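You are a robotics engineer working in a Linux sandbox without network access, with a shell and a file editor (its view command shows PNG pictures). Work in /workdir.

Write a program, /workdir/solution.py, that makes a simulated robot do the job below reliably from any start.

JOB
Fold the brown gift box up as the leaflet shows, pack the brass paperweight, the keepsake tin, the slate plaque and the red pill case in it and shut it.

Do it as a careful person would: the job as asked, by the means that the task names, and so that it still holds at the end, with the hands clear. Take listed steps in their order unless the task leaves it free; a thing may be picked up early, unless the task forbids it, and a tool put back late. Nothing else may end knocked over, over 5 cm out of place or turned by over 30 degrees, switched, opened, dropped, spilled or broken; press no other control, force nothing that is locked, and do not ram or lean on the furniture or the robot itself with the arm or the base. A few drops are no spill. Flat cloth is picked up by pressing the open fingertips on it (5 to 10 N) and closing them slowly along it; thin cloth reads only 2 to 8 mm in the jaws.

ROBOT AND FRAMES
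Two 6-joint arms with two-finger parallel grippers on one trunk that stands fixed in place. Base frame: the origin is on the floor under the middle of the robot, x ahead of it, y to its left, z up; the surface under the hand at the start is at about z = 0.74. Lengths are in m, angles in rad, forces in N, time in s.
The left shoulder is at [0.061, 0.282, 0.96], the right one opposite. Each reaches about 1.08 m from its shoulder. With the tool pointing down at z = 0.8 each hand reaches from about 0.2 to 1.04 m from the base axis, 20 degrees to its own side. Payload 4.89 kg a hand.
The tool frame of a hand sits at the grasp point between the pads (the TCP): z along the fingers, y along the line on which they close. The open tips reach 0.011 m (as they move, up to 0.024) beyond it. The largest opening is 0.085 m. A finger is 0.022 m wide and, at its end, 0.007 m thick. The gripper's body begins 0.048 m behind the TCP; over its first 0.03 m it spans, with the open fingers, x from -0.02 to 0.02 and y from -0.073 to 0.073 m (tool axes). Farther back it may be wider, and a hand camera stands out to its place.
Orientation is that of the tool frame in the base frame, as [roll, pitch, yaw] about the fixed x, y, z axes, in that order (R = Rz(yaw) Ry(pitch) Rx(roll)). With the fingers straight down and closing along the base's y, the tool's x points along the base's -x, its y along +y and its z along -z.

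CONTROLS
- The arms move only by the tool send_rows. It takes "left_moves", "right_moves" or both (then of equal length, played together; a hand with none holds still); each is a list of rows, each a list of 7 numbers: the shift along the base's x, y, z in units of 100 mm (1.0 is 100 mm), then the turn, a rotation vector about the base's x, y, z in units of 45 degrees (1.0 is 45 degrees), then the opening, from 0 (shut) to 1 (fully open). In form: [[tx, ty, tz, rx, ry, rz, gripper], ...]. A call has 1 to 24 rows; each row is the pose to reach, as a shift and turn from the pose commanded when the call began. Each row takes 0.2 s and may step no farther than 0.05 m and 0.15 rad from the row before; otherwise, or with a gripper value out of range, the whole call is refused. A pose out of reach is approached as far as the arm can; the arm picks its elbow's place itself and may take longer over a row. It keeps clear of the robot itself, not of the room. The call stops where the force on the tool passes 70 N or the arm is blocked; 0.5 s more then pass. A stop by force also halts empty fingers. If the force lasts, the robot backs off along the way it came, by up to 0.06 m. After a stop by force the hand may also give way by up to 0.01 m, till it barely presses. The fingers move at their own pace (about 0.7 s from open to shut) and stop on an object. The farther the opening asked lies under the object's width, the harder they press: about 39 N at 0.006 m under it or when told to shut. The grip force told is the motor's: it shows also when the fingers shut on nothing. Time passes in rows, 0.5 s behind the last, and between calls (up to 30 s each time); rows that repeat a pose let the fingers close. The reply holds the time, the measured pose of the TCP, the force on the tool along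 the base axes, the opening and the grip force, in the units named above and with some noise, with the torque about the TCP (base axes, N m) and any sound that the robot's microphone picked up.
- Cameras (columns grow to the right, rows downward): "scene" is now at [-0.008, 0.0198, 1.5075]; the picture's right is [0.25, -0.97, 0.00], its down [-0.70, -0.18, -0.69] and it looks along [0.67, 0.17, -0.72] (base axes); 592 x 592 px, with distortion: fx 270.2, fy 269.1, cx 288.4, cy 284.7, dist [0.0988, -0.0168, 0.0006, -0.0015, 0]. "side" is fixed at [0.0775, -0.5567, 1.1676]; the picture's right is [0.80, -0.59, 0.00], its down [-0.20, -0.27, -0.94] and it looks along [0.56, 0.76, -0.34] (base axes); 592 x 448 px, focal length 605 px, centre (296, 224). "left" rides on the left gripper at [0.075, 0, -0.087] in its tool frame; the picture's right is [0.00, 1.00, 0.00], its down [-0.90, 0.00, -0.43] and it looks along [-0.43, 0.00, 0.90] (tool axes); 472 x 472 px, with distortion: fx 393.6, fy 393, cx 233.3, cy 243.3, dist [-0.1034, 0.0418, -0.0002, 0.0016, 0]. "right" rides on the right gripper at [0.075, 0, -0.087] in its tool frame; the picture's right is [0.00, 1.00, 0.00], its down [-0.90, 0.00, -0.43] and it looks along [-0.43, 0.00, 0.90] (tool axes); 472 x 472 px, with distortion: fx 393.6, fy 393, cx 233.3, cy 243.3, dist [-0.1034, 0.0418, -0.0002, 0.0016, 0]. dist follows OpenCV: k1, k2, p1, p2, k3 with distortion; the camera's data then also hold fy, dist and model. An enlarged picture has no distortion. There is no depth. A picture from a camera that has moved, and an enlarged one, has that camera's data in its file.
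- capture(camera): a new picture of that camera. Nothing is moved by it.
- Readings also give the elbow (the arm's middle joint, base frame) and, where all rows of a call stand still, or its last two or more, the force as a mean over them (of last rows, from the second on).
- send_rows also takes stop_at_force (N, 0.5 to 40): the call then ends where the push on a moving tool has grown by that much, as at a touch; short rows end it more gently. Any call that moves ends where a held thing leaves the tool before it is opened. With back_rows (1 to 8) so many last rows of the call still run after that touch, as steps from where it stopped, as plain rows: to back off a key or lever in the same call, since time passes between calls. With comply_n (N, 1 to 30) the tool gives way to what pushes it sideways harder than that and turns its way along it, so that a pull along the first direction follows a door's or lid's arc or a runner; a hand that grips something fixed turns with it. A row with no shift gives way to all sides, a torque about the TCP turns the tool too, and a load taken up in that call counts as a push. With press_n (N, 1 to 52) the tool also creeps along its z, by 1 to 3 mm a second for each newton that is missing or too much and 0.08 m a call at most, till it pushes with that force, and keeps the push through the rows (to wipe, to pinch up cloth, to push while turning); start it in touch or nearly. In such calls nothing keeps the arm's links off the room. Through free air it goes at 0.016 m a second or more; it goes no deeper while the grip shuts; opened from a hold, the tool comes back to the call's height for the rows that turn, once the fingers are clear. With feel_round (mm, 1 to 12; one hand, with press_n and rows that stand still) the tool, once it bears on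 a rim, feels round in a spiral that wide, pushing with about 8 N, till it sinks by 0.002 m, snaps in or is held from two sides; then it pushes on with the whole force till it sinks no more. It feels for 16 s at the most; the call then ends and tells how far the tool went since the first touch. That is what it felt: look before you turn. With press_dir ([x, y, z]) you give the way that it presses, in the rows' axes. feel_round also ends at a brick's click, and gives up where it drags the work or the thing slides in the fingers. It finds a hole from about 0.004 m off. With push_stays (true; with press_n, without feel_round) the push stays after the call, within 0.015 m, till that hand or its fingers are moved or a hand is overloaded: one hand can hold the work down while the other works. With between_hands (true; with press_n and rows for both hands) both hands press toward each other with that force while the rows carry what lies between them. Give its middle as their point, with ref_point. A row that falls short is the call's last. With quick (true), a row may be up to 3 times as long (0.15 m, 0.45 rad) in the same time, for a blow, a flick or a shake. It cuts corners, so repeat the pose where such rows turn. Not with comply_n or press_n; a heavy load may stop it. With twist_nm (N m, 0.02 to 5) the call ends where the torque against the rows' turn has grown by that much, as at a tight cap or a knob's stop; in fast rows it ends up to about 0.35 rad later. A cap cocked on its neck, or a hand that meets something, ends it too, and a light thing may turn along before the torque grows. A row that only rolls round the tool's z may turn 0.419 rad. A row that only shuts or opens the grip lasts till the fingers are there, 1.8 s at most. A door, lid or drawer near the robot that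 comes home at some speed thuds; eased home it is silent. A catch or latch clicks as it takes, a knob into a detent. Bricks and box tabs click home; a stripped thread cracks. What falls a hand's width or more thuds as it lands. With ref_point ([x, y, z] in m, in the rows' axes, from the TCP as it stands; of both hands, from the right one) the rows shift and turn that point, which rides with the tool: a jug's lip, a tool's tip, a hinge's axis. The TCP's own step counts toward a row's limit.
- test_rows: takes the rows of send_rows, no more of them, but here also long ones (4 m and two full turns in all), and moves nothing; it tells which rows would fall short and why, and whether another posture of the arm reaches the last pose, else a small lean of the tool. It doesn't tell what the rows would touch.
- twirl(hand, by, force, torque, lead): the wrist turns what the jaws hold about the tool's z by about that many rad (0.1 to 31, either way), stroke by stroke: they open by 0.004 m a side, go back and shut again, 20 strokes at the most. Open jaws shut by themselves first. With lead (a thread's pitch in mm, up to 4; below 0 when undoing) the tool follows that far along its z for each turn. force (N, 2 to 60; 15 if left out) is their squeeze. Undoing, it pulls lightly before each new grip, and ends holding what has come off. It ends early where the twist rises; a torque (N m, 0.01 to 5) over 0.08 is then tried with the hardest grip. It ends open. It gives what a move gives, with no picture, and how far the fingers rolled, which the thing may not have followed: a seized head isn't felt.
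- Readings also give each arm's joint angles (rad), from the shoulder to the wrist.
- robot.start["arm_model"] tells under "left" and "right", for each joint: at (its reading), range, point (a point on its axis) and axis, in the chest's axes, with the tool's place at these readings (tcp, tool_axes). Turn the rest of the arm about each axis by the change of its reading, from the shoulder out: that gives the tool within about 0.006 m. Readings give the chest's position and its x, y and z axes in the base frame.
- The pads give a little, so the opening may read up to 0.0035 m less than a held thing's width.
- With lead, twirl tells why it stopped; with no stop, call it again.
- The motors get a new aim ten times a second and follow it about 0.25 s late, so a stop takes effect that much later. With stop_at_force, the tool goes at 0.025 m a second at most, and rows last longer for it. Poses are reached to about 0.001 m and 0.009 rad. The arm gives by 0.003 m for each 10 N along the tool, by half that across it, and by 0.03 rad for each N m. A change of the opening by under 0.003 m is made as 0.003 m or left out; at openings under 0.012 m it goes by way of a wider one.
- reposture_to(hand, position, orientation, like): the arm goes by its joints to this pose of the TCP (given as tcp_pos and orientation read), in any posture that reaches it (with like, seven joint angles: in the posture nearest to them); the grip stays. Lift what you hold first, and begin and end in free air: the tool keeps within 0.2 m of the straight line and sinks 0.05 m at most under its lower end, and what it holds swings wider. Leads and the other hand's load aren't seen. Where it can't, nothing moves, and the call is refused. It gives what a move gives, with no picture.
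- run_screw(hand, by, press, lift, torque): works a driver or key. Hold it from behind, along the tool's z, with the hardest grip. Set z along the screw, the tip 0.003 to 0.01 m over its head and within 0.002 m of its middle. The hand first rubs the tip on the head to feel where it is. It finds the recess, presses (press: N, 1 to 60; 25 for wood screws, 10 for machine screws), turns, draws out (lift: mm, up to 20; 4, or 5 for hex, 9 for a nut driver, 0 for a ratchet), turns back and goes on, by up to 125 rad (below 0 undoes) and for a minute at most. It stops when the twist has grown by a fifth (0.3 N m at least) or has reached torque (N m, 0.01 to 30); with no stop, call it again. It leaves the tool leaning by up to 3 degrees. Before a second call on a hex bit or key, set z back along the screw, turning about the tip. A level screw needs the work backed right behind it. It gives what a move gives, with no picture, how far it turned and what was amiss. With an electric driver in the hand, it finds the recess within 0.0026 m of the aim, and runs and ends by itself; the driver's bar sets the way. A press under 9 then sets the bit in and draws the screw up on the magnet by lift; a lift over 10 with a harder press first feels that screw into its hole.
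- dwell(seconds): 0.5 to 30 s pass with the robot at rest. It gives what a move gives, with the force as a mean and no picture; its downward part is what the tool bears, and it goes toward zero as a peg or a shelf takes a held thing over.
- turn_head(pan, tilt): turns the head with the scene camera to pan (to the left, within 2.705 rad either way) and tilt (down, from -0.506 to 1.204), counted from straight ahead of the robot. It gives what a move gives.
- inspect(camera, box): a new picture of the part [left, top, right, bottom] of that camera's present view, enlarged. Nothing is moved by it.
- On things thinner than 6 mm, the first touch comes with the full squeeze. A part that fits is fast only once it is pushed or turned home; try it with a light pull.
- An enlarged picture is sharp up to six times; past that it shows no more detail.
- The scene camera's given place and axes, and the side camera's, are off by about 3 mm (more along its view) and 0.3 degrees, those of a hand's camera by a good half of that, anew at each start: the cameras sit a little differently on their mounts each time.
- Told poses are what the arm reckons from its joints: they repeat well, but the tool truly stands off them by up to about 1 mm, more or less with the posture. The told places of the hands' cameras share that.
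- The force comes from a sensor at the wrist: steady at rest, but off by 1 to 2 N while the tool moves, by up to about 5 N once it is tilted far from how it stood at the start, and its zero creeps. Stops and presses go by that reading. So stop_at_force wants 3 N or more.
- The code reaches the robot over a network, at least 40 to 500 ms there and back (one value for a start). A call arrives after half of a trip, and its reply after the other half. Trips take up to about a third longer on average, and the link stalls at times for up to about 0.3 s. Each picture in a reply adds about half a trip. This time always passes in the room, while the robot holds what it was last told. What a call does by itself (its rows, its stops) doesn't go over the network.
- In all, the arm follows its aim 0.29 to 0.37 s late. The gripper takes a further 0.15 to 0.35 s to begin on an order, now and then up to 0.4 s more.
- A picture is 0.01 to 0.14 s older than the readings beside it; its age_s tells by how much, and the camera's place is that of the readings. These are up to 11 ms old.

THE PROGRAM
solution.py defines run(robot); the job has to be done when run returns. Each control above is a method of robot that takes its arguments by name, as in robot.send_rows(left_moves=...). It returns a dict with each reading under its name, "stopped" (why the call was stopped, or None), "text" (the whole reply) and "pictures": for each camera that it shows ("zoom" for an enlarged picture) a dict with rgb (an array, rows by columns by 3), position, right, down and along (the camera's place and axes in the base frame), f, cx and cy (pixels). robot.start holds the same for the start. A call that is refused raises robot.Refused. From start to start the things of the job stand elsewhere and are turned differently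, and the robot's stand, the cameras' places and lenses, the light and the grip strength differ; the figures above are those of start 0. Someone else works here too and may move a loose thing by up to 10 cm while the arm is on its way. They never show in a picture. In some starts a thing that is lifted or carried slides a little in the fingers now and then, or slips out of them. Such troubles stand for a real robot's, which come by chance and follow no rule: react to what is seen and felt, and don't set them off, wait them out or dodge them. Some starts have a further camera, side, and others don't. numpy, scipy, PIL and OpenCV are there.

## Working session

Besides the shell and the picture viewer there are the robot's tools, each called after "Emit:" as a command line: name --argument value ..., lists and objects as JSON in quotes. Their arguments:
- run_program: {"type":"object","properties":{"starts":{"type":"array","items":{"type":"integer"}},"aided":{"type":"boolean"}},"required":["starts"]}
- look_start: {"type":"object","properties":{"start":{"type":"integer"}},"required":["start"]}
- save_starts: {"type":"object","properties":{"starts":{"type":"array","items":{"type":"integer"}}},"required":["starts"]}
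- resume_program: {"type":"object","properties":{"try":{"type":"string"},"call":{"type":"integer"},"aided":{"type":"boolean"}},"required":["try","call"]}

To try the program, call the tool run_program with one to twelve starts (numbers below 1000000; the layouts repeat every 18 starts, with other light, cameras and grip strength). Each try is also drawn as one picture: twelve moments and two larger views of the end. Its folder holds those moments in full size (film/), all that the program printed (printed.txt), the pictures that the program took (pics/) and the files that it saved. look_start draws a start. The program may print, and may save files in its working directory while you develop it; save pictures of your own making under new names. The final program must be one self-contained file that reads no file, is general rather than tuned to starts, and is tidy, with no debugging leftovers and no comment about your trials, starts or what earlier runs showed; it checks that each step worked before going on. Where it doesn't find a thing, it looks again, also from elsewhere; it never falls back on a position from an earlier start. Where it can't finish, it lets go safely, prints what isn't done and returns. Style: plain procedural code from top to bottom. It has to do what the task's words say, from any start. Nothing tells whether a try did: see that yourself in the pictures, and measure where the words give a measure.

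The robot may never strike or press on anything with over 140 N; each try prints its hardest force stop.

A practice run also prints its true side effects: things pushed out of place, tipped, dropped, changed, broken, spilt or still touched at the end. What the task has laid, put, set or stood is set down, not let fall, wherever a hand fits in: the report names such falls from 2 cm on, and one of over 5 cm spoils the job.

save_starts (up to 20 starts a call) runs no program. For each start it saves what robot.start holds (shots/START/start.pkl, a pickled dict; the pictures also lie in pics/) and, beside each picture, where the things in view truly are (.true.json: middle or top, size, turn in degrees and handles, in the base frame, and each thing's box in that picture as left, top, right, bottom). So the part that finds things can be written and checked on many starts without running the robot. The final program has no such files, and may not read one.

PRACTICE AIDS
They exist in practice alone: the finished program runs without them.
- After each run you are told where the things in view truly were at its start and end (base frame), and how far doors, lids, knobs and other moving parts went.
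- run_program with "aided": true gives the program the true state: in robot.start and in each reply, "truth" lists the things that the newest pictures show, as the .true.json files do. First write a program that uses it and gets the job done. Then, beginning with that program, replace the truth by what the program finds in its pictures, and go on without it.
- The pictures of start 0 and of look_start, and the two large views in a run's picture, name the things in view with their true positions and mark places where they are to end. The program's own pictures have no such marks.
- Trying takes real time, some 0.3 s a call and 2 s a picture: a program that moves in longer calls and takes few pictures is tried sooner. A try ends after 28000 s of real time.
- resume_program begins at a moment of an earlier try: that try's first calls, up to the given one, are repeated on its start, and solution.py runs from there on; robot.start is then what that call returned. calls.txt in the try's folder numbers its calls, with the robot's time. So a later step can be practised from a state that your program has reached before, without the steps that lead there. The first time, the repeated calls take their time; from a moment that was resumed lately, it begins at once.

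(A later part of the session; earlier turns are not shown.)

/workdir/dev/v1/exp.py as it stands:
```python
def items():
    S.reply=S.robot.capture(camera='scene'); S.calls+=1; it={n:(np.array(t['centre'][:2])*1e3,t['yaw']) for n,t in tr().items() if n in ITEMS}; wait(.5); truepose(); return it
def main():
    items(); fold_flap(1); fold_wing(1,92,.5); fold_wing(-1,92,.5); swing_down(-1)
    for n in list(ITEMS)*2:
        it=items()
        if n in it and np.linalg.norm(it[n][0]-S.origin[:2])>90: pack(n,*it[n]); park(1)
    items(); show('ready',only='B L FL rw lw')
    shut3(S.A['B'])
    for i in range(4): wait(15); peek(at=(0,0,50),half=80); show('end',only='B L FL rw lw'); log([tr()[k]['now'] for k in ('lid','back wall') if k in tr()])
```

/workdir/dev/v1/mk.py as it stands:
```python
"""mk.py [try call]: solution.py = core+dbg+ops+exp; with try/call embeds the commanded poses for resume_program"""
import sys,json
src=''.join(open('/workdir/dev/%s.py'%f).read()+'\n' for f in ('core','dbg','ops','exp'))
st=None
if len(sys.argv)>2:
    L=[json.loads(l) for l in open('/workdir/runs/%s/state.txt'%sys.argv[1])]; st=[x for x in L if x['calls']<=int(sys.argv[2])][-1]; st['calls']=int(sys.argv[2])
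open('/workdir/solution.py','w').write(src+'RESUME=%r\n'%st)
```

```bash
cd /workdir; cat dev/p3_prep.py dev/p4_fold.py dev/p5_run.py
```

```text
# ---------------------------------------------------------------- handling the gifts

def reaches(s, xy):
    return norm(np.asarray(xy) - [60, -s * 420]) < 880


def radius(name):
    length, width, _, _ = GIFTS[name]
    return length / 2 if length == width else np.hypot(length, width) / 2


def in_box(xy):
    return bool(np.all(np.abs((xy - S.origin[:2]) @ S.axes[:2, :2]) < [86, 76]))


def grip_azimuth(s, name):
    """Oblong gifts are taken by their ends, round ones where the fingers have most room."""
    length, width, _, _ = GIFTS[name]
    xy, yaw = S.gifts[name]
    natural = -s * 100
    if length > width:
        return natural + wrapped(yaw + 90 - natural, 180)

    def room(azimuth):
        fingers = [xy + k * (length / 2 + 14) * np.array([sin(azimuth), -cos(azimuth)]) for k in (1, -1)]
        free = [norm(f - p) - radius(other) for f in fingers for other, (p, _) in S.gifts.items() if other != name]
        if S.built and in_box(xy):
            free += [np.min([70, 55] - np.abs((f - S.origin[:2]) @ S.axes[:2, :2])) + 12 for f in fingers]
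        return min([30] + free) - abs(azimuth - natural) / 100

    return max(range(natural - 80, natural + 91, 10), key=room)


def holds(s, name):
    return abs(gap(s) - GIFTS[name][0] + 1) < 4.5


def release(s, opening):
    move({s: [opened(S.aim[s], opening)]})
    move({s: [raised(s, 110)]})
    S.carrier = None


def pick_up(s, name):
    """Looks at the gift from close by and grips it. Gives the grip's azimuth, or None if it has no hold."""
    length, _, height, _ = GIFTS[name]
    xy, yaw = S.gifts[name]
    floor = CARD if S.built and in_box(xy) else 0
    azimuth, opening = grip_azimuth(s, name), length + (10 if floor else 16)
    move({s: [raised(s, 130), upright(xy, 110, azimuth, opening)]})
    view = hand_view(s, xy, 110, 0.7, floor + height)
    match, xy, yaw = match_gift(view, name, norm(view.xy - xy) < 25, yaw + np.arange(-12, 13, 2))
    if match < 0.45:
        return None
    xy = xy - yawed(azimuth)[:2, :2] @ S.hand_error[s]
    S.gifts[name] = xy, yaw
    azimuth = grip_azimuth(s, name) if length > GIFTS[name][1] else azimuth
    grip = opened(upright(xy, floor + 4, azimuth, length), opening)
    move({s: [shifted(grip, [0, 0, 70 if floor else 30]), shifted(grip, [0, 0, 60 if floor else 22])]})
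    if not move({s: [grip]}, stop_at_force=8):
        move({s: [shifted(S.aim[s], [0, 0, 2])]})
    move({s: [opened(S.aim[s], length - 8)]})
    if not holds(s, name):
        return release(s, opening)
    S.carrier = s
    return azimuth


def carry(s, name, xy, azimuth, height, floor):
    """Lifts the gripped gift to that height and sets it down at xy. False if it was lost on the way."""
    length = GIFTS[name][0]

    def at(z):
        return opened(upright(xy, z, azimuth, length), length - 8)

    kept = move({s: [over(S.aim[s], height + tip_length(length)), at(height), at(floor + 24)]}) and holds(s, name)
    if kept:
        move({s: [at(floor + 2)]}, stop_at_force=5)
        kept = holds(s, name) and measured(s)[0][2] < at(floor + 12)[0][2]
    release(s, length + 6)
    return kept


def needed_room(view):
    """The cells that the blank sweeps on its way to the work place, and those that the hands need there."""
    start, turn = place(MIDDLE)[:2], wrapped(WORK_YAW - S.yaw)
    via = TURNING_PLACE if abs(turn) > 12 else start
    stations = [(start + (via - start) * t, S.yaw) for t in np.linspace(0, 1, 10)]
    stations += [(via, S.yaw + turn * t) for t in np.linspace(0, 1, 30)]
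    solids = [c for xy, yaw in stations for c in box_solids(xy - (yawed(yaw) @ MIDDLE)[:2], yaw, {})]
    hands = prism([(165, -215), (165, 335), (-165, 335), (-165, -215)], 1) @ yawed(WORK_YAW).T
    solids += [hands + [*xy, TABLE] for xy in (BODY_PLACE, LID_PLACE)]
    return grown(view, silhouette(view, solids), 15)


def set_aside(view, name, taken):
    """Puts the gift on the nearest spot of bare table outside the taken cells."""
    xy, _ = S.gifts[name]
    s = 1 if reaches(1, xy) else -1
    free = bare_table(view)
    for p, _ in S.gifts.values():
        free |= norm(view.xy - p) < 55
    free = cv2.morphologyEx(free.astype(np.uint8), cv2.MORPH_CLOSE, np.ones((9, 9))) & silhouette(view, [S.table])
    free = ~grown(view, free == 0, radius(name)) & ~grown(view, taken, radius(name) + 4)
    free &= reaches(1, view.xy) & reaches(s, view.xy) & (view.xy[..., 0] > 330) & (view.xy[..., 1] < S.origin[1])
    for other, (p, _) in S.gifts.items():
        if other != name:
            free &= norm(view.xy - p) > radius(name) + radius(other) + 24
    if not free.any():
        return False
    goal = view.xy[free][np.argmin(norm(view.xy[free] - xy))]
    azimuth = pick_up(s, name)
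    done = azimuth is not None and carry(s, name, goal, azimuth, 30, 0)
    if done:
        S.gifts[name] = goal, S.gifts[name][1]
    if s < 0 or not done:
        stand_back(s)
    return done


def make_room():
    """Sets aside the gifts that lie in the way or beyond the right hand's reach."""
    for _ in range(7):
        view = find_gifts()
        taken = needed_room(view)
        hindering = [name for name, (xy, _) in S.gifts.items()
                     if norm(view.xy[taken] - xy).min() < radius(name) - 6 or not reaches(1, xy)]
        if not hindering:
            return len(S.gifts) == len(GIFTS)
        for name in sorted(hindering, key=lambda name: (reaches(1, S.gifts[name][0]), S.gifts[name][0][1])):
            if not set_aside(view, name, taken):
                break
    return False


def pack():
    """Sets each gift down at its place in the box; one that is lost on the way is sought and taken again."""
    for _ in range(12):
        view = find_gifts()
        track_box('back wall')
        S.packed = {name for name in S.packed if name not in S.gifts or in_box(S.gifts[name][0])}
        left = sorted((name for name in S.gifts if name not in S.packed), key=lambda name: not in_box(S.gifts[name][0]))
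        if not left:
            break
        for name in left:
            length, width, _, slot = GIFTS[name]
            if not reaches(1, S.gifts[name][0]):
                set_aside(view, name, needed_room(view))
                break
            goal, azimuth = place((*slot, 0))[:2], S.yaw - (90 if length == width else 0)
            if pick_up(1, name) is None or not carry(1, name, goal, azimuth, 74, CARD):
                break
            S.gifts[name] = goal, S.yaw + 90
            S.packed.add(name)
    return all(name in S.packed or name in S.gifts and in_box(S.gifts[name][0]) for name in GIFTS)


# ---------------------------------------------------------------- laying the blank straight

def on_card(p):
    """Whether a fingertip at p lies well inside the flat blank."""
    return all(any(cv2.pointPolygonTest(np.float32(outline), (p[0] + 24 * cos(a), p[1] + 24 * sin(a)), True) > -2
                   for _, _, _, outline in PANELS.values()) for a in range(0, 360, 30))


def slide_blank(goal, turn):
    """Presses the flat blank and slides its middle to goal: with one hand, or with two where it is to turn."""
    start, yaw = place(MIDDLE)[:2], S.yaw
    line = np.array([cos(-90 - turn / 2 - yaw), sin(-90 - turn / 2 - yaw), 0])
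    if turn:
        spots = {s: next(MIDDLE + s * r * line for r in range(150, 0, -5) if on_card(MIDDLE + s * r * line)) for s in HAND}
    else:
        spots = {-1 if start[1] > 0 else 1: MIDDLE + 25 * unit([*(goal - start), 0]) @ S.axes}
    paths = {s: [] for s in spots}
    for t in np.linspace(0, 1, 2 + int(max(abs(turn) / 6, norm(goal - start) / 15))):
        set_box(start + (goal - start) * t - (yawed(yaw + turn * t) @ MIDDLE)[:2], yaw + turn * t)
        for s, p in spots.items():
            paths[s].append(pose((p[0], p[1], CARD), DOWN - s * line * (0.27 if turn else 0.1), s * line, dx=11))
    move({s: [raised(s, 70), over(path[0], 70), shifted(path[0], [0, 0, 4])] for s, path in paths.items()})
    move({s: [pressing(path[0], 11)] for s, path in paths.items()}, step=4)
    move({s: [pressing(q, 11) for q in path] + [pressing(path[-1], 11), over(path[-1], 40), over(path[-1], 90)]
          for s, path in paths.items()})
    set_box(start + (goal - start) * 0.9 - (yawed(yaw + turn * 0.8) @ MIDDLE)[:2], yaw + turn * 0.8)


def lay_straight():
    """Slides the blank to where it can turn, and turns its lid away from the robot."""
    for _ in range(14):
        turn = wrapped(WORK_YAW - S.yaw)
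        goal = TURNING_PLACE if abs(turn) > 12 else BODY_PLACE + (yawed(WORK_YAW) @ MIDDLE)[:2]
        off = norm(goal - place(MIDDLE)[:2])
        if abs(turn) < 4 and off < 12:
            return True
        if off > 75:
            park(*HAND)
            slide_blank(goal, 0)
        else:
            slide_blank(goal, np.clip(turn * 1.2 + 0.01, -58, 58))
        if off > 75:
            park(*HAND)
        if fit_box(head_view(place(MIDDLE), 330)) < 0.7 and not find_blank():
            return False
    return False


# ---------------------------------------------------------------- folding the body

def edge_at(length, bend):
    """The lower corner of a panel's free edge: how far out from its crease, and how high."""
    return length * cos(bend) + CARD / 2 * sin(bend), length * sin(bend) + CARD / 2 * (1 - cos(bend))


def pusher(root, out):
    """The poses of a shut, upright hand whose fingers' narrow side is r out from a crease and z high."""
    return lambda r, z: pose((root[0] + out[0] * r, root[1] + out[1] * r, z), DOWN, (*out, 0), dx=-11)


def nudge_up(s, finger, length, push, bend, rise=1.0):
    """Pushes against the edge of a flat panel and lifts it by friction, so that a gap stays under it."""
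    work(s, [raised(s), over(finger(length + 6, 40)), finger(length + 6, 40)])
    work(s, [finger(length + 5, 10), finger(length + 2.7, -0.4)])
    work(s, [finger(length - push, 0)])
    arc = [edge_at(length, a) for a in np.linspace(0, bend, 5)[1:]]
    work(s, [finger(r - push, z * rise) for r, z in arc])
    work(s, [finger(length + 6, arc[-1][1]), finger(length + 6, 1.5)])


def push_up(s, finger, length, drop):
    """Drives the fingertips under the lifted edge and pushes the panel upright."""
    work(s, [finger(edge_at(length, a)[0] - np.interp(a, [40, 70], [7.5, 4.5]), max(1.5, edge_at(length, a)[1] - drop))
             for a in np.linspace(13, 90, 9)])


def overbend(s, finger, r, bend, seconds):
    """Bends an upright panel on and keeps it there, since card springs back by about two fifths."""
    arc = [finger(edge_at(r, a)[0] - 4 * sin(a), edge_at(r, a)[1] + 1.2 * cos(a))
           for a in np.linspace(90, bend, int((bend - 90) / 12) + 2)]
    work(s, arc)
    wait(seconds)
    work(s, arc[::-1] + [finger(32, r - 6), finger(32, r + 30)])


def fold_side(s):
    take_hold(-s, leaning(-s, -s * 40, 0))
    track_box()
    finger = pusher((s * 86.5, 0), (s, 0))
    nudge_up(s, finger, 49.8, 7.5, 36)
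    push_up(s, finger, 49.8, 9.2)
    overbend(s, finger, 41, 151, 7)
    park(s)
    track_box(SIDE[s])
    return S.bends[SIDE[s]] > 65


def on_ear(s, e, bend):
    """The fingertips low on the outside of the ear at the end e of side s."""
    along = np.array([-s * sin(bend), e * cos(bend), 0])
    inward = np.array([-s * cos(bend), -e * sin(bend), 0])
    lean = np.interp(bend, [100, 146], [14, 6])
    return pose(np.array([s * 88, e * 73.5, 10 + 11 * sin(bend)]) + 44 * along - CARD / 2 * inward,
                inward * tan(lean) + DOWN, e * inward, dx=e * 11)


def fold_ears(s):
    take_hold(-s, leaning(-s, -s * 40, 0 if s < 0 else 30))
    track_box()
    for e in (1, -1):
        if S.bends.get(EAR[s, e], 0) < 45:
            start = shifted(on_ear(s, e, 0), S.axes @ [s * 22, 0, 0])
            work(s, [raised(s, 100), over(start, 100), start])
            work(s, [on_ear(s, e, a) for a in np.linspace(0, 146, 12)])
            wait(6)
            work(s, [on_ear(s, e, a) for a in np.linspace(146, 75, 6)[1:]] + [over(on_ear(s, e, 75), 100)])
    work(s, [pose((s * 50, 40, 200), (-s * 0.15, 0, -1), (0, -1, 0))])
    ears, lies = (EAR[s, 1], EAR[s, -1]), (S.origin, S.yaw)
    S.bends.update({SIDE[s]: 80, ears[0]: 45, ears[1]: 45})
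    fit_box(hand_view(s, place(MIDDLE), 310), *ears)
    set_box(*lies)
    S.bends.update({ear: 85 if S.bends[ear] > 40 else 0 for ear in ears})
    park(s)
    return all(S.bends[ear] for ear in ears)


def curl_front():
    """Creases the inner wall, so that it stands on the flat front wall."""
    take_hold(-1, leaning(-1, -40, 30))
    track_box()
    nudge_up(1, pusher((0, -131.5), (0, -1)), 50.8, 7, 45, rise=0.85)
    finger = pusher((0, -135), (0, -1))
    push_up(1, finger, 47.3, 11.5)
    overbend(1, finger, 37, 144, 2)
    park(1)
    track_box('inner wall')
    return S.bends['inner wall'] > 55


def lift_front():
    """Creases the front wall by lifting it by the inner wall."""
    def grip(bend, slant, opening, r=28):
        v, z = -76.5 - 58.5 * cos(bend) - r * cos(slant), CARD / 2 + 58.5 * sin(bend) + r * sin(slant)
        return pose((25, v, z), (0, cos(slant), -sin(slant)), (1, 0, 0), opening)

    take_hold(-1, leaning(-1, -40, 30))
    start = S.bends.get('front wall', 0)
    work(1, [over(grip(start, 78 + start * 0.4, 36)), grip(start, 78 + start * 0.4, 36)])
    work(1, [grip(start, 78 + start * 0.4, 0)])
    work(1, [grip(a, 78 + a * 0.4, 0) for a in np.linspace(start, 78, 8)[1:]])
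    work(1, [grip(60, 102, 0), grip(45, 96, 0), grip(36, 105, 0)])
    work(1, [grip(36, 105, 40)])
    work(1, [grip(36, 105, 40, 70)])
    park(1)
    S.bends['inner wall'] = 69
    track_box('front wall')
    return S.bends['front wall'] > 22


def jaws(outer, inner):
    """The right hand across the front wall, with the edges of its two fingertips at these points (v, z)."""
    span = np.subtract(inner, outer)
    lean = np.degrees(np.arctan2(span[1], span[0]))
    return pose((25, *np.add(inner, outer) / 2), (0, sin(lean), -cos(lean)), (1, 0, 0), norm(span))


def scoop(v, z, lean, opening=85):
    return jaws((v, z), (v + opening * cos(lean), z + opening * sin(lean)))


def lock_front():
    """Stands the front wall up, rolls the inner wall over the ears and presses it down till its tabs click."""
    take_hold(-1, leaning(-1, -40, 30))
    work(1, [over(scoop(-150, 90, 30)), scoop(-150, 90, 30), scoop(-140, 40, 30), scoop(-128, 17, 30)])
    work(1, [scoop(-105, 20, 30), scoop(-86, 32, 35), scoop(-74, 45, 45)])
    work(1, [scoop(-74, 45, 45, 42)])
    for outer, inner in (((-74, 44), (-46, 60)), ((-75, 39), (-50, 46)), ((-76, 32), (-55, 35)),
                         ((-77, 24), (-61, 26)), ((-78, 17), (-67, 18))):
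        work(1, [jaws(outer, inner)] * 2)
    work(1, [scoop(-73, 16, 0, 0)] * 3)
    work(1, [scoop(-73, 9, 0, 0)] * 2)
    press = leaning(-1, -53, -71.5, 57, 22)
    move({-1: [raised(-1, 110), over(press, 110), shifted(press, [0, 0, 8])]})
    clicked = 'click' in S.reply['text']
    for depth in range(6, 37, 3):
        move({-1: [shifted(press, [-depth / 5, 0, -depth])]}, step=5)
        clicked = clicked or 'click' in S.reply['text']
        if force(-1)[2] > (46 if clicked else 58):
            break
    move({-1: [shifted(press, [0, 0, 10]), over(press, 130)], 1: [scoop(-73, 15, 0, 0)]})
    if clicked:
        set_box(LID_PLACE, WORK_YAW)
        move({1: [scoop(-73, 15, 0, 0)]}, step=12)
    move({1: [scoop(-88, 18, 0, 30)] * 2})
    park(*HAND)
    S.bends.update({'front wall': 90, 'wall top': 90 if clicked else 40, 'inner wall': 90, SIDE[1]: 89, SIDE[-1]: 89})
    track_box()
    S.built = clicked
    return clicked


# ---------------------------------------------------------------- folding and shutting the lid

def on_side_wall(s, tilt, opening, back=0):
    """Hand s on its side wall, with the body of the box tilted up about the back crease."""
    v, z = -86 - back * sin(35), 22 + back * cos(35)
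    return pose((s * 86.5, 76.5 + v * cos(tilt) + z * sin(tilt), CARD / 2 - v * sin(tilt) + z * cos(tilt)),
                (0, sin(35 - tilt), -cos(35 - tilt)), (0, -1, 0), opening)


def pin_lid(s):
    """The right hand leans out to its side; the left one leans toward the robot too, to leave the flap free."""
    take_hold(s, leaning(1, 50, 212) if s > 0 else pose((-20, 188, CARD), (tan(18), tan(28), -1), (0, -1, 0), dx=11))
    S.bends['floor'], S.bends['back wall'] = S.bends.get('floor', 0) + S.bends.get('back wall', 0), 0
    track_box('floor')


def crease_back():
    """Creases the back wall by swinging the body up against the pinned lid."""
    pin_lid(1)
    tilt = S.bends['floor']
    work(-1, [over(on_side_wall(-1, tilt, 30, 50)), on_side_wall(-1, tilt, 30, 50), on_side_wall(-1, tilt, 30)])
    work(-1, [on_side_wall(-1, tilt, 0)])
    if move({-1: [on_side_wall(-1, a, 0) for a in np.linspace(tilt, 88, 12)]}):
        wait(1)
        work(-1, [on_side_wall(-1, a, 0) for a in np.linspace(88, 38, 6)])
    release_at = S.aim[-1]
    work(-1, [opened(release_at, 30)])
    work(-1, [opened(shifted(release_at, -60 * release_at[1][:, 2]), 30)])
    S.bends['floor'] = 25
    pin_lid(1)
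    return S.bends['floor'] > 10


def fold_wing(s):
    """Bends the wing just upright: it has to stay springy, for the wings' grip keeps the lid shut."""
    pin_lid(-s)
    finger = pusher((s * 82, 207), (s, 0))
    nudge_up(s, finger, 41.8, 7.5, 38)
    push_up(s, finger, 41.8, 7.4)
    overbend(s, finger, 34, 92, 0.5)
    park(s)
    track_box(WING[s])
    return S.bends[WING[s]] > 35


def fold_flap():
    """Bends the flap a little past square, so that it clears the front wall as the lid comes down."""
    pin_lid(-1)
    finger, aside = pusher((-10, 270), (0, 1)), pose((200, 320, 130), DOWN, (1, 0, 0))
    work(1, [aside])
    nudge_up(1, finger, 42.5, 7.5, 38)
    push_up(1, finger, 42.5, 7.6)
    overbend(1, finger, 34, 175, 7)
    work(1, [aside])
    park(1)
    track_box('flap')
    return S.bends['flap'] > 85


def lower_body():
    """Lets the lid go and presses the floor back on the table."""
    def on_floor(tilt):
        return pose((0, 76.5 - 60 * cos(tilt) + CARD / 2 * sin(tilt), CARD + 60 * sin(tilt)), DOWN, (-1, 0, 0))

    park(*HAND)
    move({-1: [over(on_floor(50), 200), on_floor(50)]})
    move({-1: [on_floor(a) for a in np.linspace(50, -2, 14)] + [on_floor(-2), on_floor(10)]})
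    park(-1)
    S.bends['floor'], S.bends['back wall'] = 0, S.bends['floor'] + S.bends['back wall']
    track_box('back wall', 'floor')
    return S.bends['floor'] < 5


def on_wing(s, back, lid, wing, out=0):
    """Hand s on the outside of its wing, with the back wall, the lid and the wing bent so."""
    slope, under = back + lid, 22 * sin(wing)
    return pose((s * (83.5 + 22 * cos(wing) + out), 76.5 + 51.8 * cos(back) + 112 * cos(slope) - under * sin(slope),
                 CARD / 2 + 51.8 * sin(back) + 112 * sin(slope) + under * cos(slope)),
                (-s * tan(28), 0, -1), (s, 0, 0), dx=-11)


def on_lid(z):
    return pose((25, -35, z), (-0.15, 0, -1), (1, 0, 0))


def guide_lid():
    """Squeezes the wings in from both sides and carries the lid over by them, till they are inside the walls."""
    back, lid = S.bends['back wall'], S.bends.get('lid', 0)
    start = {s: on_wing(s, back, lid, 55, out=35) for s in HAND}
    move({s: [raised(s, 160), over(start[s], 160), start[s]] for s in HAND})
    move({s: [on_wing(s, back + rise, lid, wing) for rise, wing in ((0, 50), (3, 65), (5.5, 80), (8, 98))] for s in HAND})
    path = list(zip(np.linspace(back + 8, 93, 7), np.linspace(lid, max(lid, 22), 7)))[1:]
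    move({s: [on_wing(s, b, a, 98) for b, a in path] for s in HAND})
    move({s: [on_wing(s, 93, a, 98) for a in np.linspace(max(lid, 22), 70, 8)[1:]] for s in HAND})
    aside = on_wing(1, 93, 70, 98, out=15)
    move({1: [aside, over(aside, 160), on_lid(135), on_lid(110)]})
    move({1: [on_lid(95)]})
    move({-1: [on_wing(-1, 93, 70, 98, out=15), on_wing(-1, 93, 60, 98, out=130)]})


def shut():
    """Shuts the lid, keeps it pressed till its creases have settled, and looks from the side whether it stays."""
    if S.bends.get('lid', 0) < 65:
        guide_lid()
    else:
        move({1: [raised(1, 160), on_lid(160), on_lid(110)]})
    move({1: [on_lid(70), on_lid(60), on_lid(54), on_lid(50)]})
    wait(10)
    move({1: [on_lid(60), on_lid(150)]})
    move({1: [pose((190, 0, 130), (-tan(25), 0, -1), (1, 0, 0), 85)], -1: [upright((380, 420), 260, 90, 85)]})
    wait(4)
    S.bends.update({'back wall': 90, 'lid': 75, 'flap': 100, WING[1]: 88, WING[-1]: 88})
    agrees = fit_box(hand_view(1, place((-80, 0, 0)), 330), 'lid', 'back wall')
    park(1)
    return agrees > 0.55 and S.bends['lid'] + S.bends['back wall'] > 174


# ---------------------------------------------------------------- the job

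def let_go():
    """Sets down what is carried, opens the jaws a little and lifts both hands away."""
    if S.carrier:
        move({S.carrier: [shifted(S.aim[S.carrier], [0, 0, TABLE + 20 - S.aim[S.carrier][0][2]])]}, stop_at_force=5)
        S.carrier = None
    move({s: [(*measured(s), gap(s) + 12 if gap(s) > 1.5 else 0)] for s in HAND})
    move({s: [raised(s, 160)] for s in HAND})
    park(*HAND)


def attempt(step, *arguments):
    """Tries a step up to three times, till its own check says that it has worked."""
    for _ in range(3):
        try:
            if step(*arguments):
                return True
        except (RuntimeError, S.robot.Refused) as trouble:
            print(f'{step.__name__}: {trouble}')
            let_go()
    return False


def begin(robot):
    S.robot, S.reply = robot, robot.start
    S.aim = {s: (*measured(s), min(85.0, gap(s))) for s in HAND}
    S.hand_error = {s: np.zeros(2) for s in HAND}
    S.table, S.carrier, S.built, S.packed = None, None, False, set()


STEPS = [
    ('find the blank', find_blank),
    ('make room for it', make_room),
    ('lay it straight', lay_straight),
    ('check the room round it', make_room),
    ('measure it', calibrate),
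    ('fold the right side', fold_side, 1),
    ('fold the left side', fold_side, -1),
    ('fold the left ears', fold_ears, -1),
    ('fold the right ears', fold_ears, 1),
    ('crease the inner wall', curl_front),
    ('crease the front wall', lift_front),
    ('lock the front wall', lock_front),
    ('crease the back wall', crease_back),
    ('bend the left wing', fold_wing, -1),
    ('bend the right wing', fold_wing, 1),
    ('bend the flap', fold_flap),
    ('set the body down', lower_body),
    ('pack the gifts', pack),
    ('shut the lid', shut),
]


def run(robot):
    begin(robot)
    done = 0
    try:
        while done < len(STEPS) and attempt(*STEPS[done][1:]):
            done += 1
        let_go()
    except (RuntimeError, robot.Refused) as trouble:
        print(f'The hands could not be drawn back: {trouble}')
    if done < len(STEPS):
        print('Not done: ' + ', '.join(step[0] for step in STEPS[done:]) + '.')
    else:
        print('The box is folded, packed and shut.')
```

```bash
cd /workdir; cat dev/dbg2.py dev/mk.py dev/util.py; grep -E "fit#|==" runs/036_start20/log.txt | cut -c1-220; echo; grep -E "fit#|==" runs/036_start7/log.txt | cut -c1-220
```

```text
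# ================= debug layer (not part of the final program)
import sys, json, pickle, base64, time
np.set_printoptions(suppress=True,precision=1,linewidth=200)
SHORT={'front wall':'F','wall top':'T','inner wall':'I','back wall':'B','right side':'RS','left side':'LS','right front ear':'rf','left front ear':'lf','right back ear':'rb','left back ear':'lb','lid':'L','lid flap':'FL','right lid wing':'rw','left lid wing':'lw'}
MINE={'lid flap':'flap','right lid wing':'right wing','left lid wing':'left wing'}
D=SimpleNamespace(calls=0,A={},T={},fresh={},off=False,quiet=False)
def log(*a):
    s=' '.join(map(str,a))
    if D.off: print(s)
    else: open('log.txt','a').write(s+'\n')
def true_box():
    T=D.fresh; a=[]; b=[]
    if 'box' not in T: return None
    G=dict(RS=(86.5,0),LS=(-86.5,0),F=(0,-76.5),B=(0,76.5)) if T['box']['tilt']<=3 else dict(B=(0,76.5),L=(0,128.3),FL=(0,270),rw=(82,199),lw=(-82,199))
    for k,n in SHORT.items():
        if k in T and n in G: a.append(G[n]); b.append(np.array(T[k]['pivot'][:2])*1e3)
    if T['box']['tilt']<=3: a.append([0,0]); b.append(np.array(T['box']['centre'][:2])*1e3)
    if not a: return None
    a=np.array(a); b=np.array(b); am=a.mean(0); bm=b.mean(0); H=(a-am).T@(b-bm)
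    yaw=np.degrees(np.arctan2(H[0,1]-H[1,0],H[0,0]+H[1,1])) if len(a)>3 else T['box']['yaw']
    return bm-yawed(yaw)[:2,:2]@am,yaw
def caller():
    f=sys._getframe(2); names=[]
    while f and len(names)<1:
        if f.f_code.co_name not in ('move','wait','<lambda>','call','head_view','hand_view','<dictcomp>','<listcomp>','track_box','work','both'): names.append('%s:%d'%(f.f_code.co_name,f.f_lineno-f.f_code.co_firstlineno))
        f=f.f_back
    return names[0]
def save_state():
    if D.off: return
    st={k:v for k,v in vars(S).items() if k not in ('robot','reply','picture')}
    if 'lens' in st: st['lens']={k:(np.zeros(v.shape[:2]+(0,)) if k=='rgb' else v) for k,v in st['lens'].items() if k!='truth'}
    pickle.dump((D.calls,st),open('state.pkl','ab'))
class Spy:
    def __init__(s,r): s.r=r; s.start=r.start; s.Refused=r.Refused
    def __getattr__(s,name):
        def call(**k):
            save_state(); r=getattr(s.r,name)(**k); D.calls+=1
            if r.get('truth') is not None:
                D.fresh={x['name'].replace('brown gift box ','').replace('brown gift box','box'):x for x in r['truth']}; D.T.update(D.fresh)
            if name in ('send_rows','dwell'):
                ch=[]
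                for key,n in SHORT.items():
                    if key in D.fresh and abs(D.fresh[key]['now']-D.A.get(n,0))>1.9: D.A[n]=D.fresh[key]['now']; ch.append('%s=%.0f'%(n,D.A[n]))
                tb=true_box()
                if tb is not None and (not hasattr(D,'tb') or norm(tb[0]-D.tb[0])>1.6 or abs(wrapped(tb[1]-D.tb[1]))>1): D.tb=tb; ch.append('@%.0f,%.0f,%.0f'%(*tb[0],tb[1]))
                tl=D.fresh.get('box',{}).get('tilt',0)
                if 'box' in D.fresh and abs(tl-D.A.get('tilt',0))>2.5: D.A['tilt']=tl; ch.append('tilt%d'%tl)
                if caller()[:4] in ('pick','carr','lock','crea'): ch.append('g%.0f/%.0f'%(r['left_opening']*1e3,r['right_opening']*1e3))
                ax=getattr(S,'axes',np.eye(3)); f=[h[0].upper()+'%.0f,%.0f,%.0f'%tuple(ax.T@r[h+'_ft_force']) for h in ('left','right') if norm(r[h+'_ft_force'])>2.5]
                snd=[l.strip() for l in r['text'].split('\n') if l.startswith('heard') or 'out of reach' in l or 'would meet' in l]
                st=['!!'+str(r['stopped'])[:90]] if r['stopped'] else []
                log('#%d t%.0f %s'%(D.calls,r['clock'],caller()),*ch,*f,*[x[:160] for x in snd],*st,s.r.contacts() if D.off else '')
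            return r
        return call
_fit_box=fit_box
def fit_box(view,*loose,**k):
    before=(*S.origin[:2],S.yaw); t=time.process_time(); a=_fit_box(view,*loose,**k); tb=true_box()
    e='err %s %.1f'%(S.axes[:2,:2].T@(S.origin[:2]-tb[0]),wrapped(S.yaw-tb[1])) if tb else ''
    inv={MINE.get(k,k):k for k in SHORT}; inv['floor']='back wall'
    log('  fit#%d %.1f,%.1f,%.1f moved %s a=%.2f'%(D.calls,*S.origin[:2],S.yaw,np.array([*S.origin[:2],S.yaw])-before,a),e,*['%s=%.0f(%s)'%(SHORT[inv[n]],S.bends[n],D.fresh.get(inv[n],{}).get('now')) for n in loose])
    if not D.off: open('fits.txt','a').write(json.dumps(dict(call=D.calls,before=before,loose=loose,bends=S.bends,warp=S.warp.tolist(),true=tb and [*tb[0],tb[1]],now={MINE.get(k,k):D.fresh[k]['now'] for k in SHORT if k in D.fresh}))+'\n')
    return a
_begin=begin
def begin(robot):
    _begin(Spy(robot))
    if RESUME:
        D.calls,st=pickle.loads(base64.b64decode(RESUME)); vars(S).update(st)
_attempt=attempt
def attempt(step,*a):
    log('== %s %s #%d'%(step.__name__,a or '',D.calls))
    def w(*a):
        try: r=step(*a)
        except Exception as e: log('  EXC',repr(e)[:150]); raise
        if not r: log('  FAILED')
        return r
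    w.__name__=step.__name__
    return _attempt(w,*a)
_match=match_gift
def match_gift(view,name,*a):
    m,xy,yaw=_match(view,name,*a); t=D.fresh.get(name)
    log('  gift#%d %s %.2f'%(D.calls,name.split()[-1],m),xy is not None and xy.round(),*(['err',xy-np.array(t['centre'][:2])*1e3,wrapped(yaw-t['yaw'],180)*(GIFTS[name][0]>GIFTS[name][1]),'z%d'%(t['centre'][2]*1e3-740)] if t and xy is not None else []))
    return m,xy,yaw
"""mk.py exp.py [try call]: solution.py = parts + debug layer + experiment; mk.py final: the parts alone"""
import sys,glob,pickle,base64
src=''.join(open(f).read() for f in sorted(glob.glob('/workdir/dev/p[0-9]_*.py')))
if sys.argv[1]!='final':
    st=None
    if len(sys.argv)>3:
        f=open('/workdir/runs/%s/state.pkl'%sys.argv[2],'rb')
        while True:
            try: x=pickle.load(f)
            except EOFError: break
            if x[0]<=int(sys.argv[3]): st=x
        st=base64.b64encode(pickle.dumps((int(sys.argv[3]),st[1]))).decode()
    src+=open('/workdir/dev/dbg2.py').read()+(open('/workdir/dev/'+sys.argv[1]).read() if sys.argv[1]!='log' else '')+'\nRESUME=%r\n'%st
open('/workdir/solution.py','w').write(src.rstrip('\n')+'\n')
import numpy as np, cv2, json, pickle, glob
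from PIL import Image
def project(pic,P):
    P=np.asarray(P,float); d=P-np.asarray(pic['position'])
    z=d@np.asarray(pic['along']); x=d@np.asarray(pic['right'])/z; y=d@np.asarray(pic['down'])/z
    if 'dist' in pic and pic['dist'] is not None:
        k1,k2,p1,p2,k3=pic['dist']; r2=x*x+y*y; g=1+k1*r2+k2*r2*r2+k3*r2**3
        x,y=x*g+2*p1*x*y+p2*(r2+2*x*x), y*g+p1*(r2+2*y*y)+2*p2*x*y
        bad=r2>2.6
        x=np.where(bad,1e3,x)
    u=pic['f']*x+pic['cx']; v=pic.get('fy',pic['f'])*y+pic['cy']
    u=np.where(z>0.01,u,-1e4)
    return np.stack([u,v],-1)
def load(path):
    p=json.load(open(path[:-4]+'.json')); p['rgb']=np.array(Image.open(path).convert('RGB')); return p
def ortho(pic,o,eu,ev,nu,nv,res):
    a,b=np.meshgrid(np.arange(nu)*res,np.arange(nv)*res)
    P=np.asarray(o)+a[...,None]*np.asarray(eu)+b[...,None]*np.asarray(ev)
    uv=project(pic,P).astype(np.float32)
    return cv2.remap(pic['rgb'],uv[...,0],uv[...,1],cv2.INTER_LINEAR)
def truth(s):
    T={}
    for f in glob.glob(f'/workdir/shots/{s}/pics/*.true.json'):
        for t in json.load(open(f))['things']: T[t['name']]=t
    return T
def start(s): return pickle.load(open(f'/workdir/shots/{s}/start.pkl','rb'))
== find_blank  #0
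  fit#4 535.3,82.6,-94.3 moved [-0.2 -2.5  1.7] a=0.93 err [-0.3  1.5] 0.7
== make_room  #4
== lay_straight  #6
  fit#10 517.8,70.7,-89.8 moved [ 0.8 -0.2  0.4] a=0.91 err [-0.1  1.9] 0.6
== make_room  #10
== calibrate  #12
  fit#14 517.0,70.7,-90.0 moved [-0.8  0.  -0.2] a=0.93 err [0. 1.] 0.0
  fit#16 516.0,70.7,-90.4 moved [-1.   0.  -0.4] a=0.92 err [-0.1  0.2] -0.0
  fit#18 515.5,71.0,-90.2 moved [-0.5  0.2  0.2] a=0.90 err [-0.4 -0.3] 0.2
== fold_side (1,) #19
  fit#22 515.8,70.8,-90.3 moved [0. 0. 0.] a=0.87 err [-0.2 -0.4] 0.1
  fit#33 516.3,75.1,-90.4 moved [ 0.5  4.2 -0.2] a=0.78 err [-0.5  0.1] 0.1 RS=86(85.9)
== fold_side (-1,) #33
  fit#37 516.0,74.8,-90.4 moved [-0.2 -0.2  0. ] a=0.87 err [-0.4 -0.2] 0.1
  fit#48 516.3,73.8,-90.4 moved [ 0.2 -1.   0. ] a=0.87 err [-1.2 -0.1] -0.1 LS=-1(2.1)
  fit#49 516.8,73.6,-90.3 moved [ 0.5 -0.2  0.2] a=0.87 err [-1.   0.4] 0.1
  fit#60 516.8,72.6,-90.4 moved [ 0.  -1.  -0.2] a=0.77 err [-1.   0.2] -0.1 LS=-58(86.3)
  fit#61 516.8,72.6,-90.4 moved [0. 0. 0.] a=0.77 err [-1.   0.2] -0.1
  fit#72 516.5,73.1,-90.4 moved [-0.2  0.5  0.1] a=0.76 err [-0.7 -0.1] -0.0 LS=-59(87.9)

== find_blank  #0
  fit#4 525.4,143.7,96.2 moved [-0.2 -0.5  0.2] a=0.90 err [ 3.6 -0.8] 0.2
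== make_room  #4
== lay_straight  #35
  fit#41 581.9,98.0,97.3 moved [-4.   5.5  1.1] a=0.91 err [ 3.7 -2.4] 0.3
  fit#45 565.7,131.3,143.5 moved [-0.5 -0.5 -0.2] a=0.88 err [ 2.2 -3.2] 0.0
  fit#49 530.7,146.1,-174.0 moved [11.8  4.  -3.9] a=0.88 err [-1.1 -4. ] -0.0
  fit#53 487.3,124.8,-126.2 moved [6.5 6.  1.4] a=0.90 err [-3.2 -3.2] 0.0
  fit#57 470.8,84.1,-91.1 moved [3.  1.8 0.4] a=0.90 err [-3.7  0.4] -0.0
  fit#61 511.8,71.8,-90.1 moved [ 1.2  0.5 -0.1] a=0.90 err [-4.2  0.4] 0.2
== make_room  #61
== calibrate  #63
  fit#65 511.8,71.3,-90.1 moved [ 0.  -0.5  0. ] a=0.91 err [-3.6  0.3] -0.1
  fit#67 510.3,65.3,-90.3 moved [-1.5 -6.  -0.2] a=0.90 err [ 2.3 -1.1] 0.0
  fit#69 511.8,67.1,-90.3 moved [1.5 1.8 0. ] a=0.90 err [0.5 0.4] 0.0
== fold_side (1,) #70
  fit#73 511.3,66.0,-90.4 moved [ 0.2 -0.2 -0.1] a=0.87 err [ 1.6 -0.1] -0.1
  fit#84 511.6,67.7,-90.5 moved [ 0.2  1.8 -0.1] a=0.86 err [1.7 0.2] -0.2 RS=-2(0.0)
  fit#85 511.3,67.7,-90.5 moved [-0.2  0.   0. ] a=0.86 err [ 1.7 -0.1] -0.2
  fit#96 511.8,70.2,-90.3 moved [0.5 2.5 0.2] a=0.78 err [2. 0.] -0.3 RS=86(85.3)
== fold_side (-1,) #96
  fit#100 511.8,70.5,-90.3 moved [0.  0.2 0. ] a=0.87 err [ 1.3 -0.2] -0.3
  fit#111 512.8,67.5,-90.1 moved [ 1.  -3.   0.2] a=0.74 err [1.3 0.2] 0.1 LS=-62(86.6)
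  fit#112 512.8,67.2,-90.1 moved [ 0.  -0.2  0. ] a=0.75 err [1.6 0.2] 0.1
  fit#123 512.8,68.2,-89.9 moved [0.  1.  0.2] a=0.72 err [1.6 0. ] 0.1 LS=-67(89.8)
  fit#124 512.6,68.2,-89.9 moved [-0.2  0.   0. ] a=0.72 err [ 1.6 -0.2] 0.1
  fit#135 513.1,68.7,-89.8 moved [0.5 0.5 0.1] a=0.72 err [1.5 0.5] -0.0 LS=-68(90.1)
```

```bash
cd /workdir; sed -n '/== fold_side (1/,$p' runs/036_start20/log.txt | cut -c1-160 | head -50; echo; sed -n '/== fold_side (1/,$p' runs/036_start7/log.txt | cut -c1-160 | head -50; for s in 33 18 29 4; do echo $s; sed -n '/== calib/,$p' runs/036_start$s/log.txt | grep -E "fit#|nudge_up:[45]|push_up" | cut -c1-150| head -17; done
```

```text
== fold_side (1,) #19
#20 t45 take_hold:3 
#21 t47 take_hold:6 L-2,-1,30 
  fit#22 515.8,70.8,-90.3 moved [0. 0. 0.] a=0.87 err [-0.2 -0.4] 0.1
#23 t50 nudge_up:2 L-2,-2,31 
#24 t52 nudge_up:3 L-2,-1,30 
#25 t53 nudge_up:4 @516,73,-90 L-8,-2,30 R18,1,1 
#26 t55 nudge_up:6 RS=4 L-8,-2,30 
#27 t56 nudge_up:7 L-8,-2,31 
#28 t59 push_up:2 RS=89 @516,75,-91 L-11,-3,31 
#29 t61 overbend:4 RS=142 rf=-14 rb=-14 L-11,-2,30 R8,-2,11 
#30 t69 overbend:5 RS=146 rf=-26 rb=-26 L-11,-2,31 R5,-1,8 
#31 t72 overbend:6 RS=86 rf=-12 rb=-12 L-10,-2,31 
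#32 t76 park:5 L-9,-2,31 
  fit#33 516.3,75.1,-90.4 moved [ 0.5  4.2 -0.2] a=0.78 err [-0.5  0.1] 0.1 RS=86(85.9)
== fold_side (-1,) #33
#34 t80 take_hold:3 L-9,-2,31 
#35 t82 take_hold:6 L-9,-1,30 R3,0,26 
#36 t85 park:5 R2,-1,27 
  fit#37 516.0,74.8,-90.4 moved [-0.2 -0.2  0. ] a=0.87 err [-0.4 -0.2] 0.1
#38 t88 nudge_up:2 R2,-1,27 
#39 t89 nudge_up:3 R2,-1,27 
#40 t90 nudge_up:4 @516,72,-91 L-16,-0,0 R7,-1,26 
#41 t92 nudge_up:6 R7,-1,27 
#42 t94 nudge_up:7 R8,-2,27 
#43 t96 push_up:2 LS=2 R7,-1,27 
#44 t99 overbend:4 R7,-1,27 
#45 t107 overbend:5 R6,-1,27 
#46 t109 overbend:6 R7,-0,27 
#47 t112 park:5 R6,-1,28 
  fit#48 516.3,73.8,-90.4 moved [ 0.2 -1.   0. ] a=0.87 err [-1.2 -0.1] -0.1 LS=-1(2.1)
  FAILED
  fit#49 516.8,73.6,-90.3 moved [ 0.5 -0.2  0.2] a=0.87 err [-1.   0.4] 0.1
#50 t116 nudge_up:2 R5,-1,27 
#51 t117 nudge_up:3 R5,-1,27 
#52 t118 nudge_up:4 L-16,-2,1 R9,-1,27 
#53 t120 nudge_up:6 LS=39 L-10,-2,3 R9,-1,27 
#54 t122 nudge_up:7 LS=15 R8,-1,28 
#55 t125 push_up:2 LS=92 L-4,-0,-2 R7,-1,27 
#56 t127 overbend:4 LS=143 lf=-16 lb=-16 L-8,-4,14 R8,-0,27 
#57 t135 overbend:5 LS=146 lf=-28 lb=-28 L-5,-1,7 R8,-0,27 
#58 t138 overbend:6 LS=86 lf=-13 lb=-13 R8,-0,27 
#59 t140 park:5 R7,-1,27 
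  fit#60 516.8,72.6,-90.4 moved [ 0.  -1.  -0.2] a=0.77 err [-1.   0.2] -0.1 LS=-58(86.3)
  FAILED
  fit#61 516.8,72.6,-90.4 moved [0. 0. 0.] a=0.77 err [-1.   0.2] -0.1
#62 t144 nudge_up:2 R6,-0,27 
#63 t146 nudge_up:3 R6,-1,27 
#64 t147 nudge_up:4 R6,-1,27 
#65 t149 nudge_up:6 R6,0,27 

== fold_side (1,) #70
#71 t148 take_hold:3 
#72 t150 take_hold:6 L-0,-2,32 
  fit#73 511.3,66.0,-90.4 moved [ 0.2 -0.2 -0.1] a=0.87 err [ 1.6 -0.1] -0.1
#74 t153 nudge_up:2 L-0,-2,32 
#75 t155 nudge_up:3 L-0,-2,32 
#76 t156 nudge_up:4 @511,69,-90 L-4,-2,32 R15,-0,1 
#77 t158 nudge_up:6 L-4,-2,32 
#78 t159 nudge_up:7 L-3,-2,32 
#79 t162 push_up:2 L-2,-2,31 
#80 t164 overbend:4 L-2,-2,32 
#81 t172 overbend:5 L-2,-2,32 
#82 t176 overbend:6 L-2,-2,32 
#83 t178 park:5 L-3,-2,31 
  fit#84 511.6,67.7,-90.5 moved [ 0.2  1.8 -0.1] a=0.86 err [1.7 0.2] -0.2 RS=-2(0.0)
  FAILED
  fit#85 511.3,67.7,-90.5 moved [-0.2  0.   0. ] a=0.86 err [ 1.7 -0.1] -0.2
#86 t182 nudge_up:2 L-2,-2,32 
#87 t183 nudge_up:3 L-2,-2,32 
#88 t184 nudge_up:4 L-6,-1,32 R20,-1,1 
#89 t186 nudge_up:6 RS=2 L-6,-1,32 
#90 t188 nudge_up:7 L-6,-2,32 
#91 t190 push_up:2 RS=90 @512,73,-90 L-10,-1,32 R4,-4,21 
#92 t193 overbend:4 RS=142 rf=-13 rb=-13 L-10,-1,32 R7,-1,11 
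#93 t200 overbend:5 RS=145 rf=-23 rb=-23 L-9,-1,32 R4,-0,8 
#94 t203 overbend:6 RS=85 rf=-10 rb=-10 L-9,-1,32 
#95 t206 park:5 L-9,-1,32 
  fit#96 511.8,70.2,-90.3 moved [0.5 2.5 0.2] a=0.78 err [2. 0.] -0.3 RS=86(85.3)
== fold_side (-1,) #96
#97 t210 take_hold:3 L-8,-1,32 
#98 t212 take_hold:6 L-8,-0,31 R3,-2,29 
#99 t215 park:5 R2,-3,30 
  fit#100 511.8,70.5,-90.3 moved [0.  0.2 0. ] a=0.87 err [ 1.3 -0.2] -0.3
#101 t218 nudge_up:2 R2,-3,30 
#102 t220 nudge_up:3 R2,-3,30 
#103 t221 nudge_up:4 @512,69,-90 L-20,2,0 R10,-3,30 
#104 t223 nudge_up:6 LS=38 L-14,-1,6 R11,-2,30 
#105 t224 nudge_up:7 LS=14 R10,-3,30 
#106 t227 push_up:2 LS=92 L-3,1,-0 R10,-3,30 
#107 t230 overbend:4 LS=144 lf=-17 lb=-17 L-10,-3,13 R10,-2,29 
#108 t237 overbend:5 LS=147 lf=-28 lb=-28 L-6,-2,9 R9,-2,30 
#109 t240 overbend:6 LS=87 lf=-13 lb=-13 R9,-2,29 
#110 t242 park:5 R9,-1,29 
  fit#111 512.8,67.5,-90.1 moved [ 1.  -3.   0.2] a=0.74 err [1.3 0.2] 0.1 LS=-62(86.6)
  FAILED
  fit#112 512.8,67.2,-90.1 moved [ 0.  -0.2  0. ] a=0.75 err [1.6 0.2] 0.1
#113 t246 nudge_up:2 R8,-2,30 
#114 t248 nudge_up:3 R7,-2,29 
#115 t249 nudge_up:4 R8,-2,29 
#116 t251 nudge_up:6 R7,-1,29 
33
  fit#76 512.7,71.8,-90.0 moved [0.2 0.5 0. ] a=0.90 err [4.  7.7] -0.0
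  fit#78 506.2,76.3,-89.7 moved [-6.5  4.5  0.4] a=0.88 err [-0.5  1.4] 0.3
  fit#80 502.2,75.5,-89.7 moved [-4.  -0.8  0. ] a=0.89 err [ 0.3 -2.6] 0.3
  fit#84 504.5,75.6,-89.7 moved [ 0.2 -0.2  0. ] a=0.88 err [ 0.2 -0.5] 0.3
#87 t161 nudge_up:4 @505,78,-90 L-6,-1,31 R17,-1,1 
#90 t166 push_up:2 RS=92 L-5,-1,31 R4,-1,0 
  fit#95 505.5,77.4,-89.6 moved [1.  1.8 0.1] a=0.79 err [0.2 0.1] 0.1 RS=86(86.1)
  fit#99 505.0,77.4,-89.6 moved [-0.5  0.   0. ] a=0.87 err [ 0.2 -0.4] 0.1
#102 t194 nudge_up:4 @505,75,-90 L-17,0,0 R7,-3,29 
#105 t200 push_up:2 LS=92 L-4,1,-0 R7,-2,29 
  fit#110 505.5,75.4,-89.4 moved [ 0.5 -2.   0.2] a=0.75 err [ 0.2 -0.1] 0.3 LS=-62(86.0)
  fit#111 505.5,75.4,-89.4 moved [0. 0. 0.] a=0.75 err [ 0.2 -0.1] 0.3
#114 t220 nudge_up:4 R6,-2,29 
#117 t225 push_up:2 LS=97 R5,-1,29 
  fit#122 505.5,76.4,-89.4 moved [0. 1. 0.] a=0.73 err [-0.6 -0.3] -0.1 LS=-66(88.9)
  fit#123 505.7,76.1,-89.3 moved [ 0.2 -0.2  0.1] a=0.73 err [-0.3 -0.1] 0.0
#126 t244 nudge_up:4 R4,-1,29 
18
  fit#58 510.8,71.0,-90.0 moved [ 0.   0.  -0.1] a=0.92 err [1.7 2.3] 0.0
  fit#60 509.8,71.0,-89.6 moved [-1.   0.   0.4] a=0.92 err [1.6 1.2] 0.0
  fit#62 507.3,74.8,-89.8 moved [-2.5  3.8 -0.2] a=0.92 err [-2.2 -1.3] -0.1
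  fit#66 508.3,72.9,-89.8 moved [-0.2  0.  -0.1] a=0.87 err [-0.3 -0.3] -0.1
#69 t148 nudge_up:4 @509,75,-90 L-6,-3,31 R18,-1,2 
#72 t154 push_up:2 RS=91 L-7,-3,31 R4,0,-1 
  fit#77 509.3,75.9,-89.8 moved [1. 3. 0.] a=0.78 err [-0.5  0.1] -0.1 RS=85(86.0)
  fit#81 509.3,75.6,-89.8 moved [ 0.  -0.2  0. ] a=0.86 err [-0.2 -0.1] -0.1
#84 t184 nudge_up:4 @509,74,-90 L-17,-1,1 R7,-1,27 
#87 t190 push_up:2 LS=90 @509,72,-90 L-4,1,0 R11,-1,27 
  fit#92 509.5,72.9,-90.0 moved [ 0.2 -2.8 -0.2] a=0.75 err [-0.7  0.1] -0.2 LS=-61(85.2)
  fit#93 509.5,73.1,-89.9 moved [0.  0.2 0.1] a=0.75 err [-0.9  0.1] -0.1
#96 t212 nudge_up:4 R9,0,27 
#99 t218 push_up:2 LS=95 R9,0,27 
  fit#104 509.5,73.6,-89.7 moved [0.  0.5 0.2] a=0.73 err [-0.4  0.1] 0.1 LS=-64(88.0)
  fit#105 509.5,73.6,-89.8 moved [ 0.   0.  -0.1] a=0.73 err [-0.4  0.1] 0.0
#108 t240 nudge_up:4 R7,0,27 
29
  fit#57 510.2,70.4,-89.9 moved [ 0.   0.2 -0.1] a=0.92 err [-2.1 -3.8] 0.1
  fit#59 515.2,65.6,-89.7 moved [ 5.  -4.8  0.2] a=0.91 err [2.8 1. ] 0.1
  fit#61 513.5,70.1,-89.8 moved [-1.8  4.5 -0.1] a=0.93 err [-1.7 -0.7] 0.0
  fit#65 514.6,67.6,-89.8 moved [ 0.2 -0.2  0. ] a=0.87 err [0.6 0.4] 0.2
#68 t140 nudge_up:4 @514,71,-90 L-6,-3,31 R17,0,1 
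#71 t146 push_up:2 RS=88 @514,73,-90 L-10,-4,32 R4,0,2 
  fit#76 514.6,71.6,-89.8 moved [0. 4. 0.] a=0.78 err [0.6 0.2] 0.4 RS=86(85.1)
  fit#80 514.6,71.6,-89.9 moved [ 0.   0.  -0.1] a=0.87 err [ 0.6 -0. ] 0.3
#83 t176 nudge_up:4 @515,70,-90 L-19,1,1 R9,-3,30 
#86 t182 push_up:2 LS=92 L-4,-0,-2 R8,-2,30 
  fit#91 515.3,69.1,-89.9 moved [ 0.8 -2.5  0. ] a=0.75 err [0.7 0.5] 0.1 LS=-62(86.5)
  fit#92 514.8,69.4,-89.9 moved [-0.5  0.2  0. ] a=0.74 err [0.4 0. ] 0.1
#95 t203 nudge_up:4 R7,-1,29 
#98 t209 push_up:2 LS=97 R6,-1,29 
  fit#103 514.8,69.6,-89.7 moved [0.  0.2 0.2] a=0.72 err [0.8 0. ] 0.2 LS=-66(89.2)
  fit#104 514.8,69.6,-89.6 moved [0.  0.  0.1] a=0.72 err [0.8 0. ] 0.3
#107 t229 nudge_up:4 R6,-1,29 
4
  fit#57 510.6,70.3,-89.8 moved [-0.2  0.   0. ] a=0.93 err [ 3.9 -3.4] 0.2
  fit#59 514.4,75.8,-89.8 moved [3.8 5.5 0. ] a=0.85 err [-1.4 -0. ] -0.2
  fit#61 514.6,73.8,-89.8 moved [ 0.2 -2.   0. ] a=0.89 err [0.6 0.2] -0.2
  fit#65 514.7,74.8,-89.9 moved [ 0.2  0.  -0.1] a=0.88 err [-0.6  0.1] -0.1
#68 t120 nudge_up:4 @514,76,-90 L-6,-1,33 R20,0,3 
#71 t126 push_up:2 RS=93 L-6,-1,33 R4,0,-2 
  fit#76 514.7,77.3,-89.9 moved [0.  2.5 0. ] a=0.79 err [-0.9  0.1] -0.3 RS=86(86.4)
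  fit#80 515.0,77.1,-89.9 moved [ 0.2 -0.2  0. ] a=0.87 err [-0.7  0.4] -0.3
#83 t153 nudge_up:4 @515,75,-90 L-19,0,0 R6,-3,29 
#86 t158 push_up:2 LS=88 @516,72,-90 L-5,-5,23 R10,-2,28 
  fit#91 516.0,74.6,-89.7 moved [ 1.  -2.5  0.2] a=0.76 err [-1.   0.2] -0.1 LS=-60(85.4)
  fit#92 516.0,74.8,-89.8 moved [ 0.   0.2 -0.1] a=0.76 err [-1.2  0.2] -0.2
#95 t179 nudge_up:4 R7,-3,28 
#98 t184 push_up:2 LS=94 L-3,-0,-0 R6,-3,28 
  fit#103 516.0,75.6,-89.7 moved [0.  0.8 0.1] a=0.75 err [-1.4 -0. ] -0.4 LS=-62(87.9)
  fit#104 516.2,75.1,-89.7 moved [ 0.2 -0.5  0. ] a=0.75 err [-0.7  0.2] -0.3
#107 t203 nudge_up:4 R5,-2,28 
```

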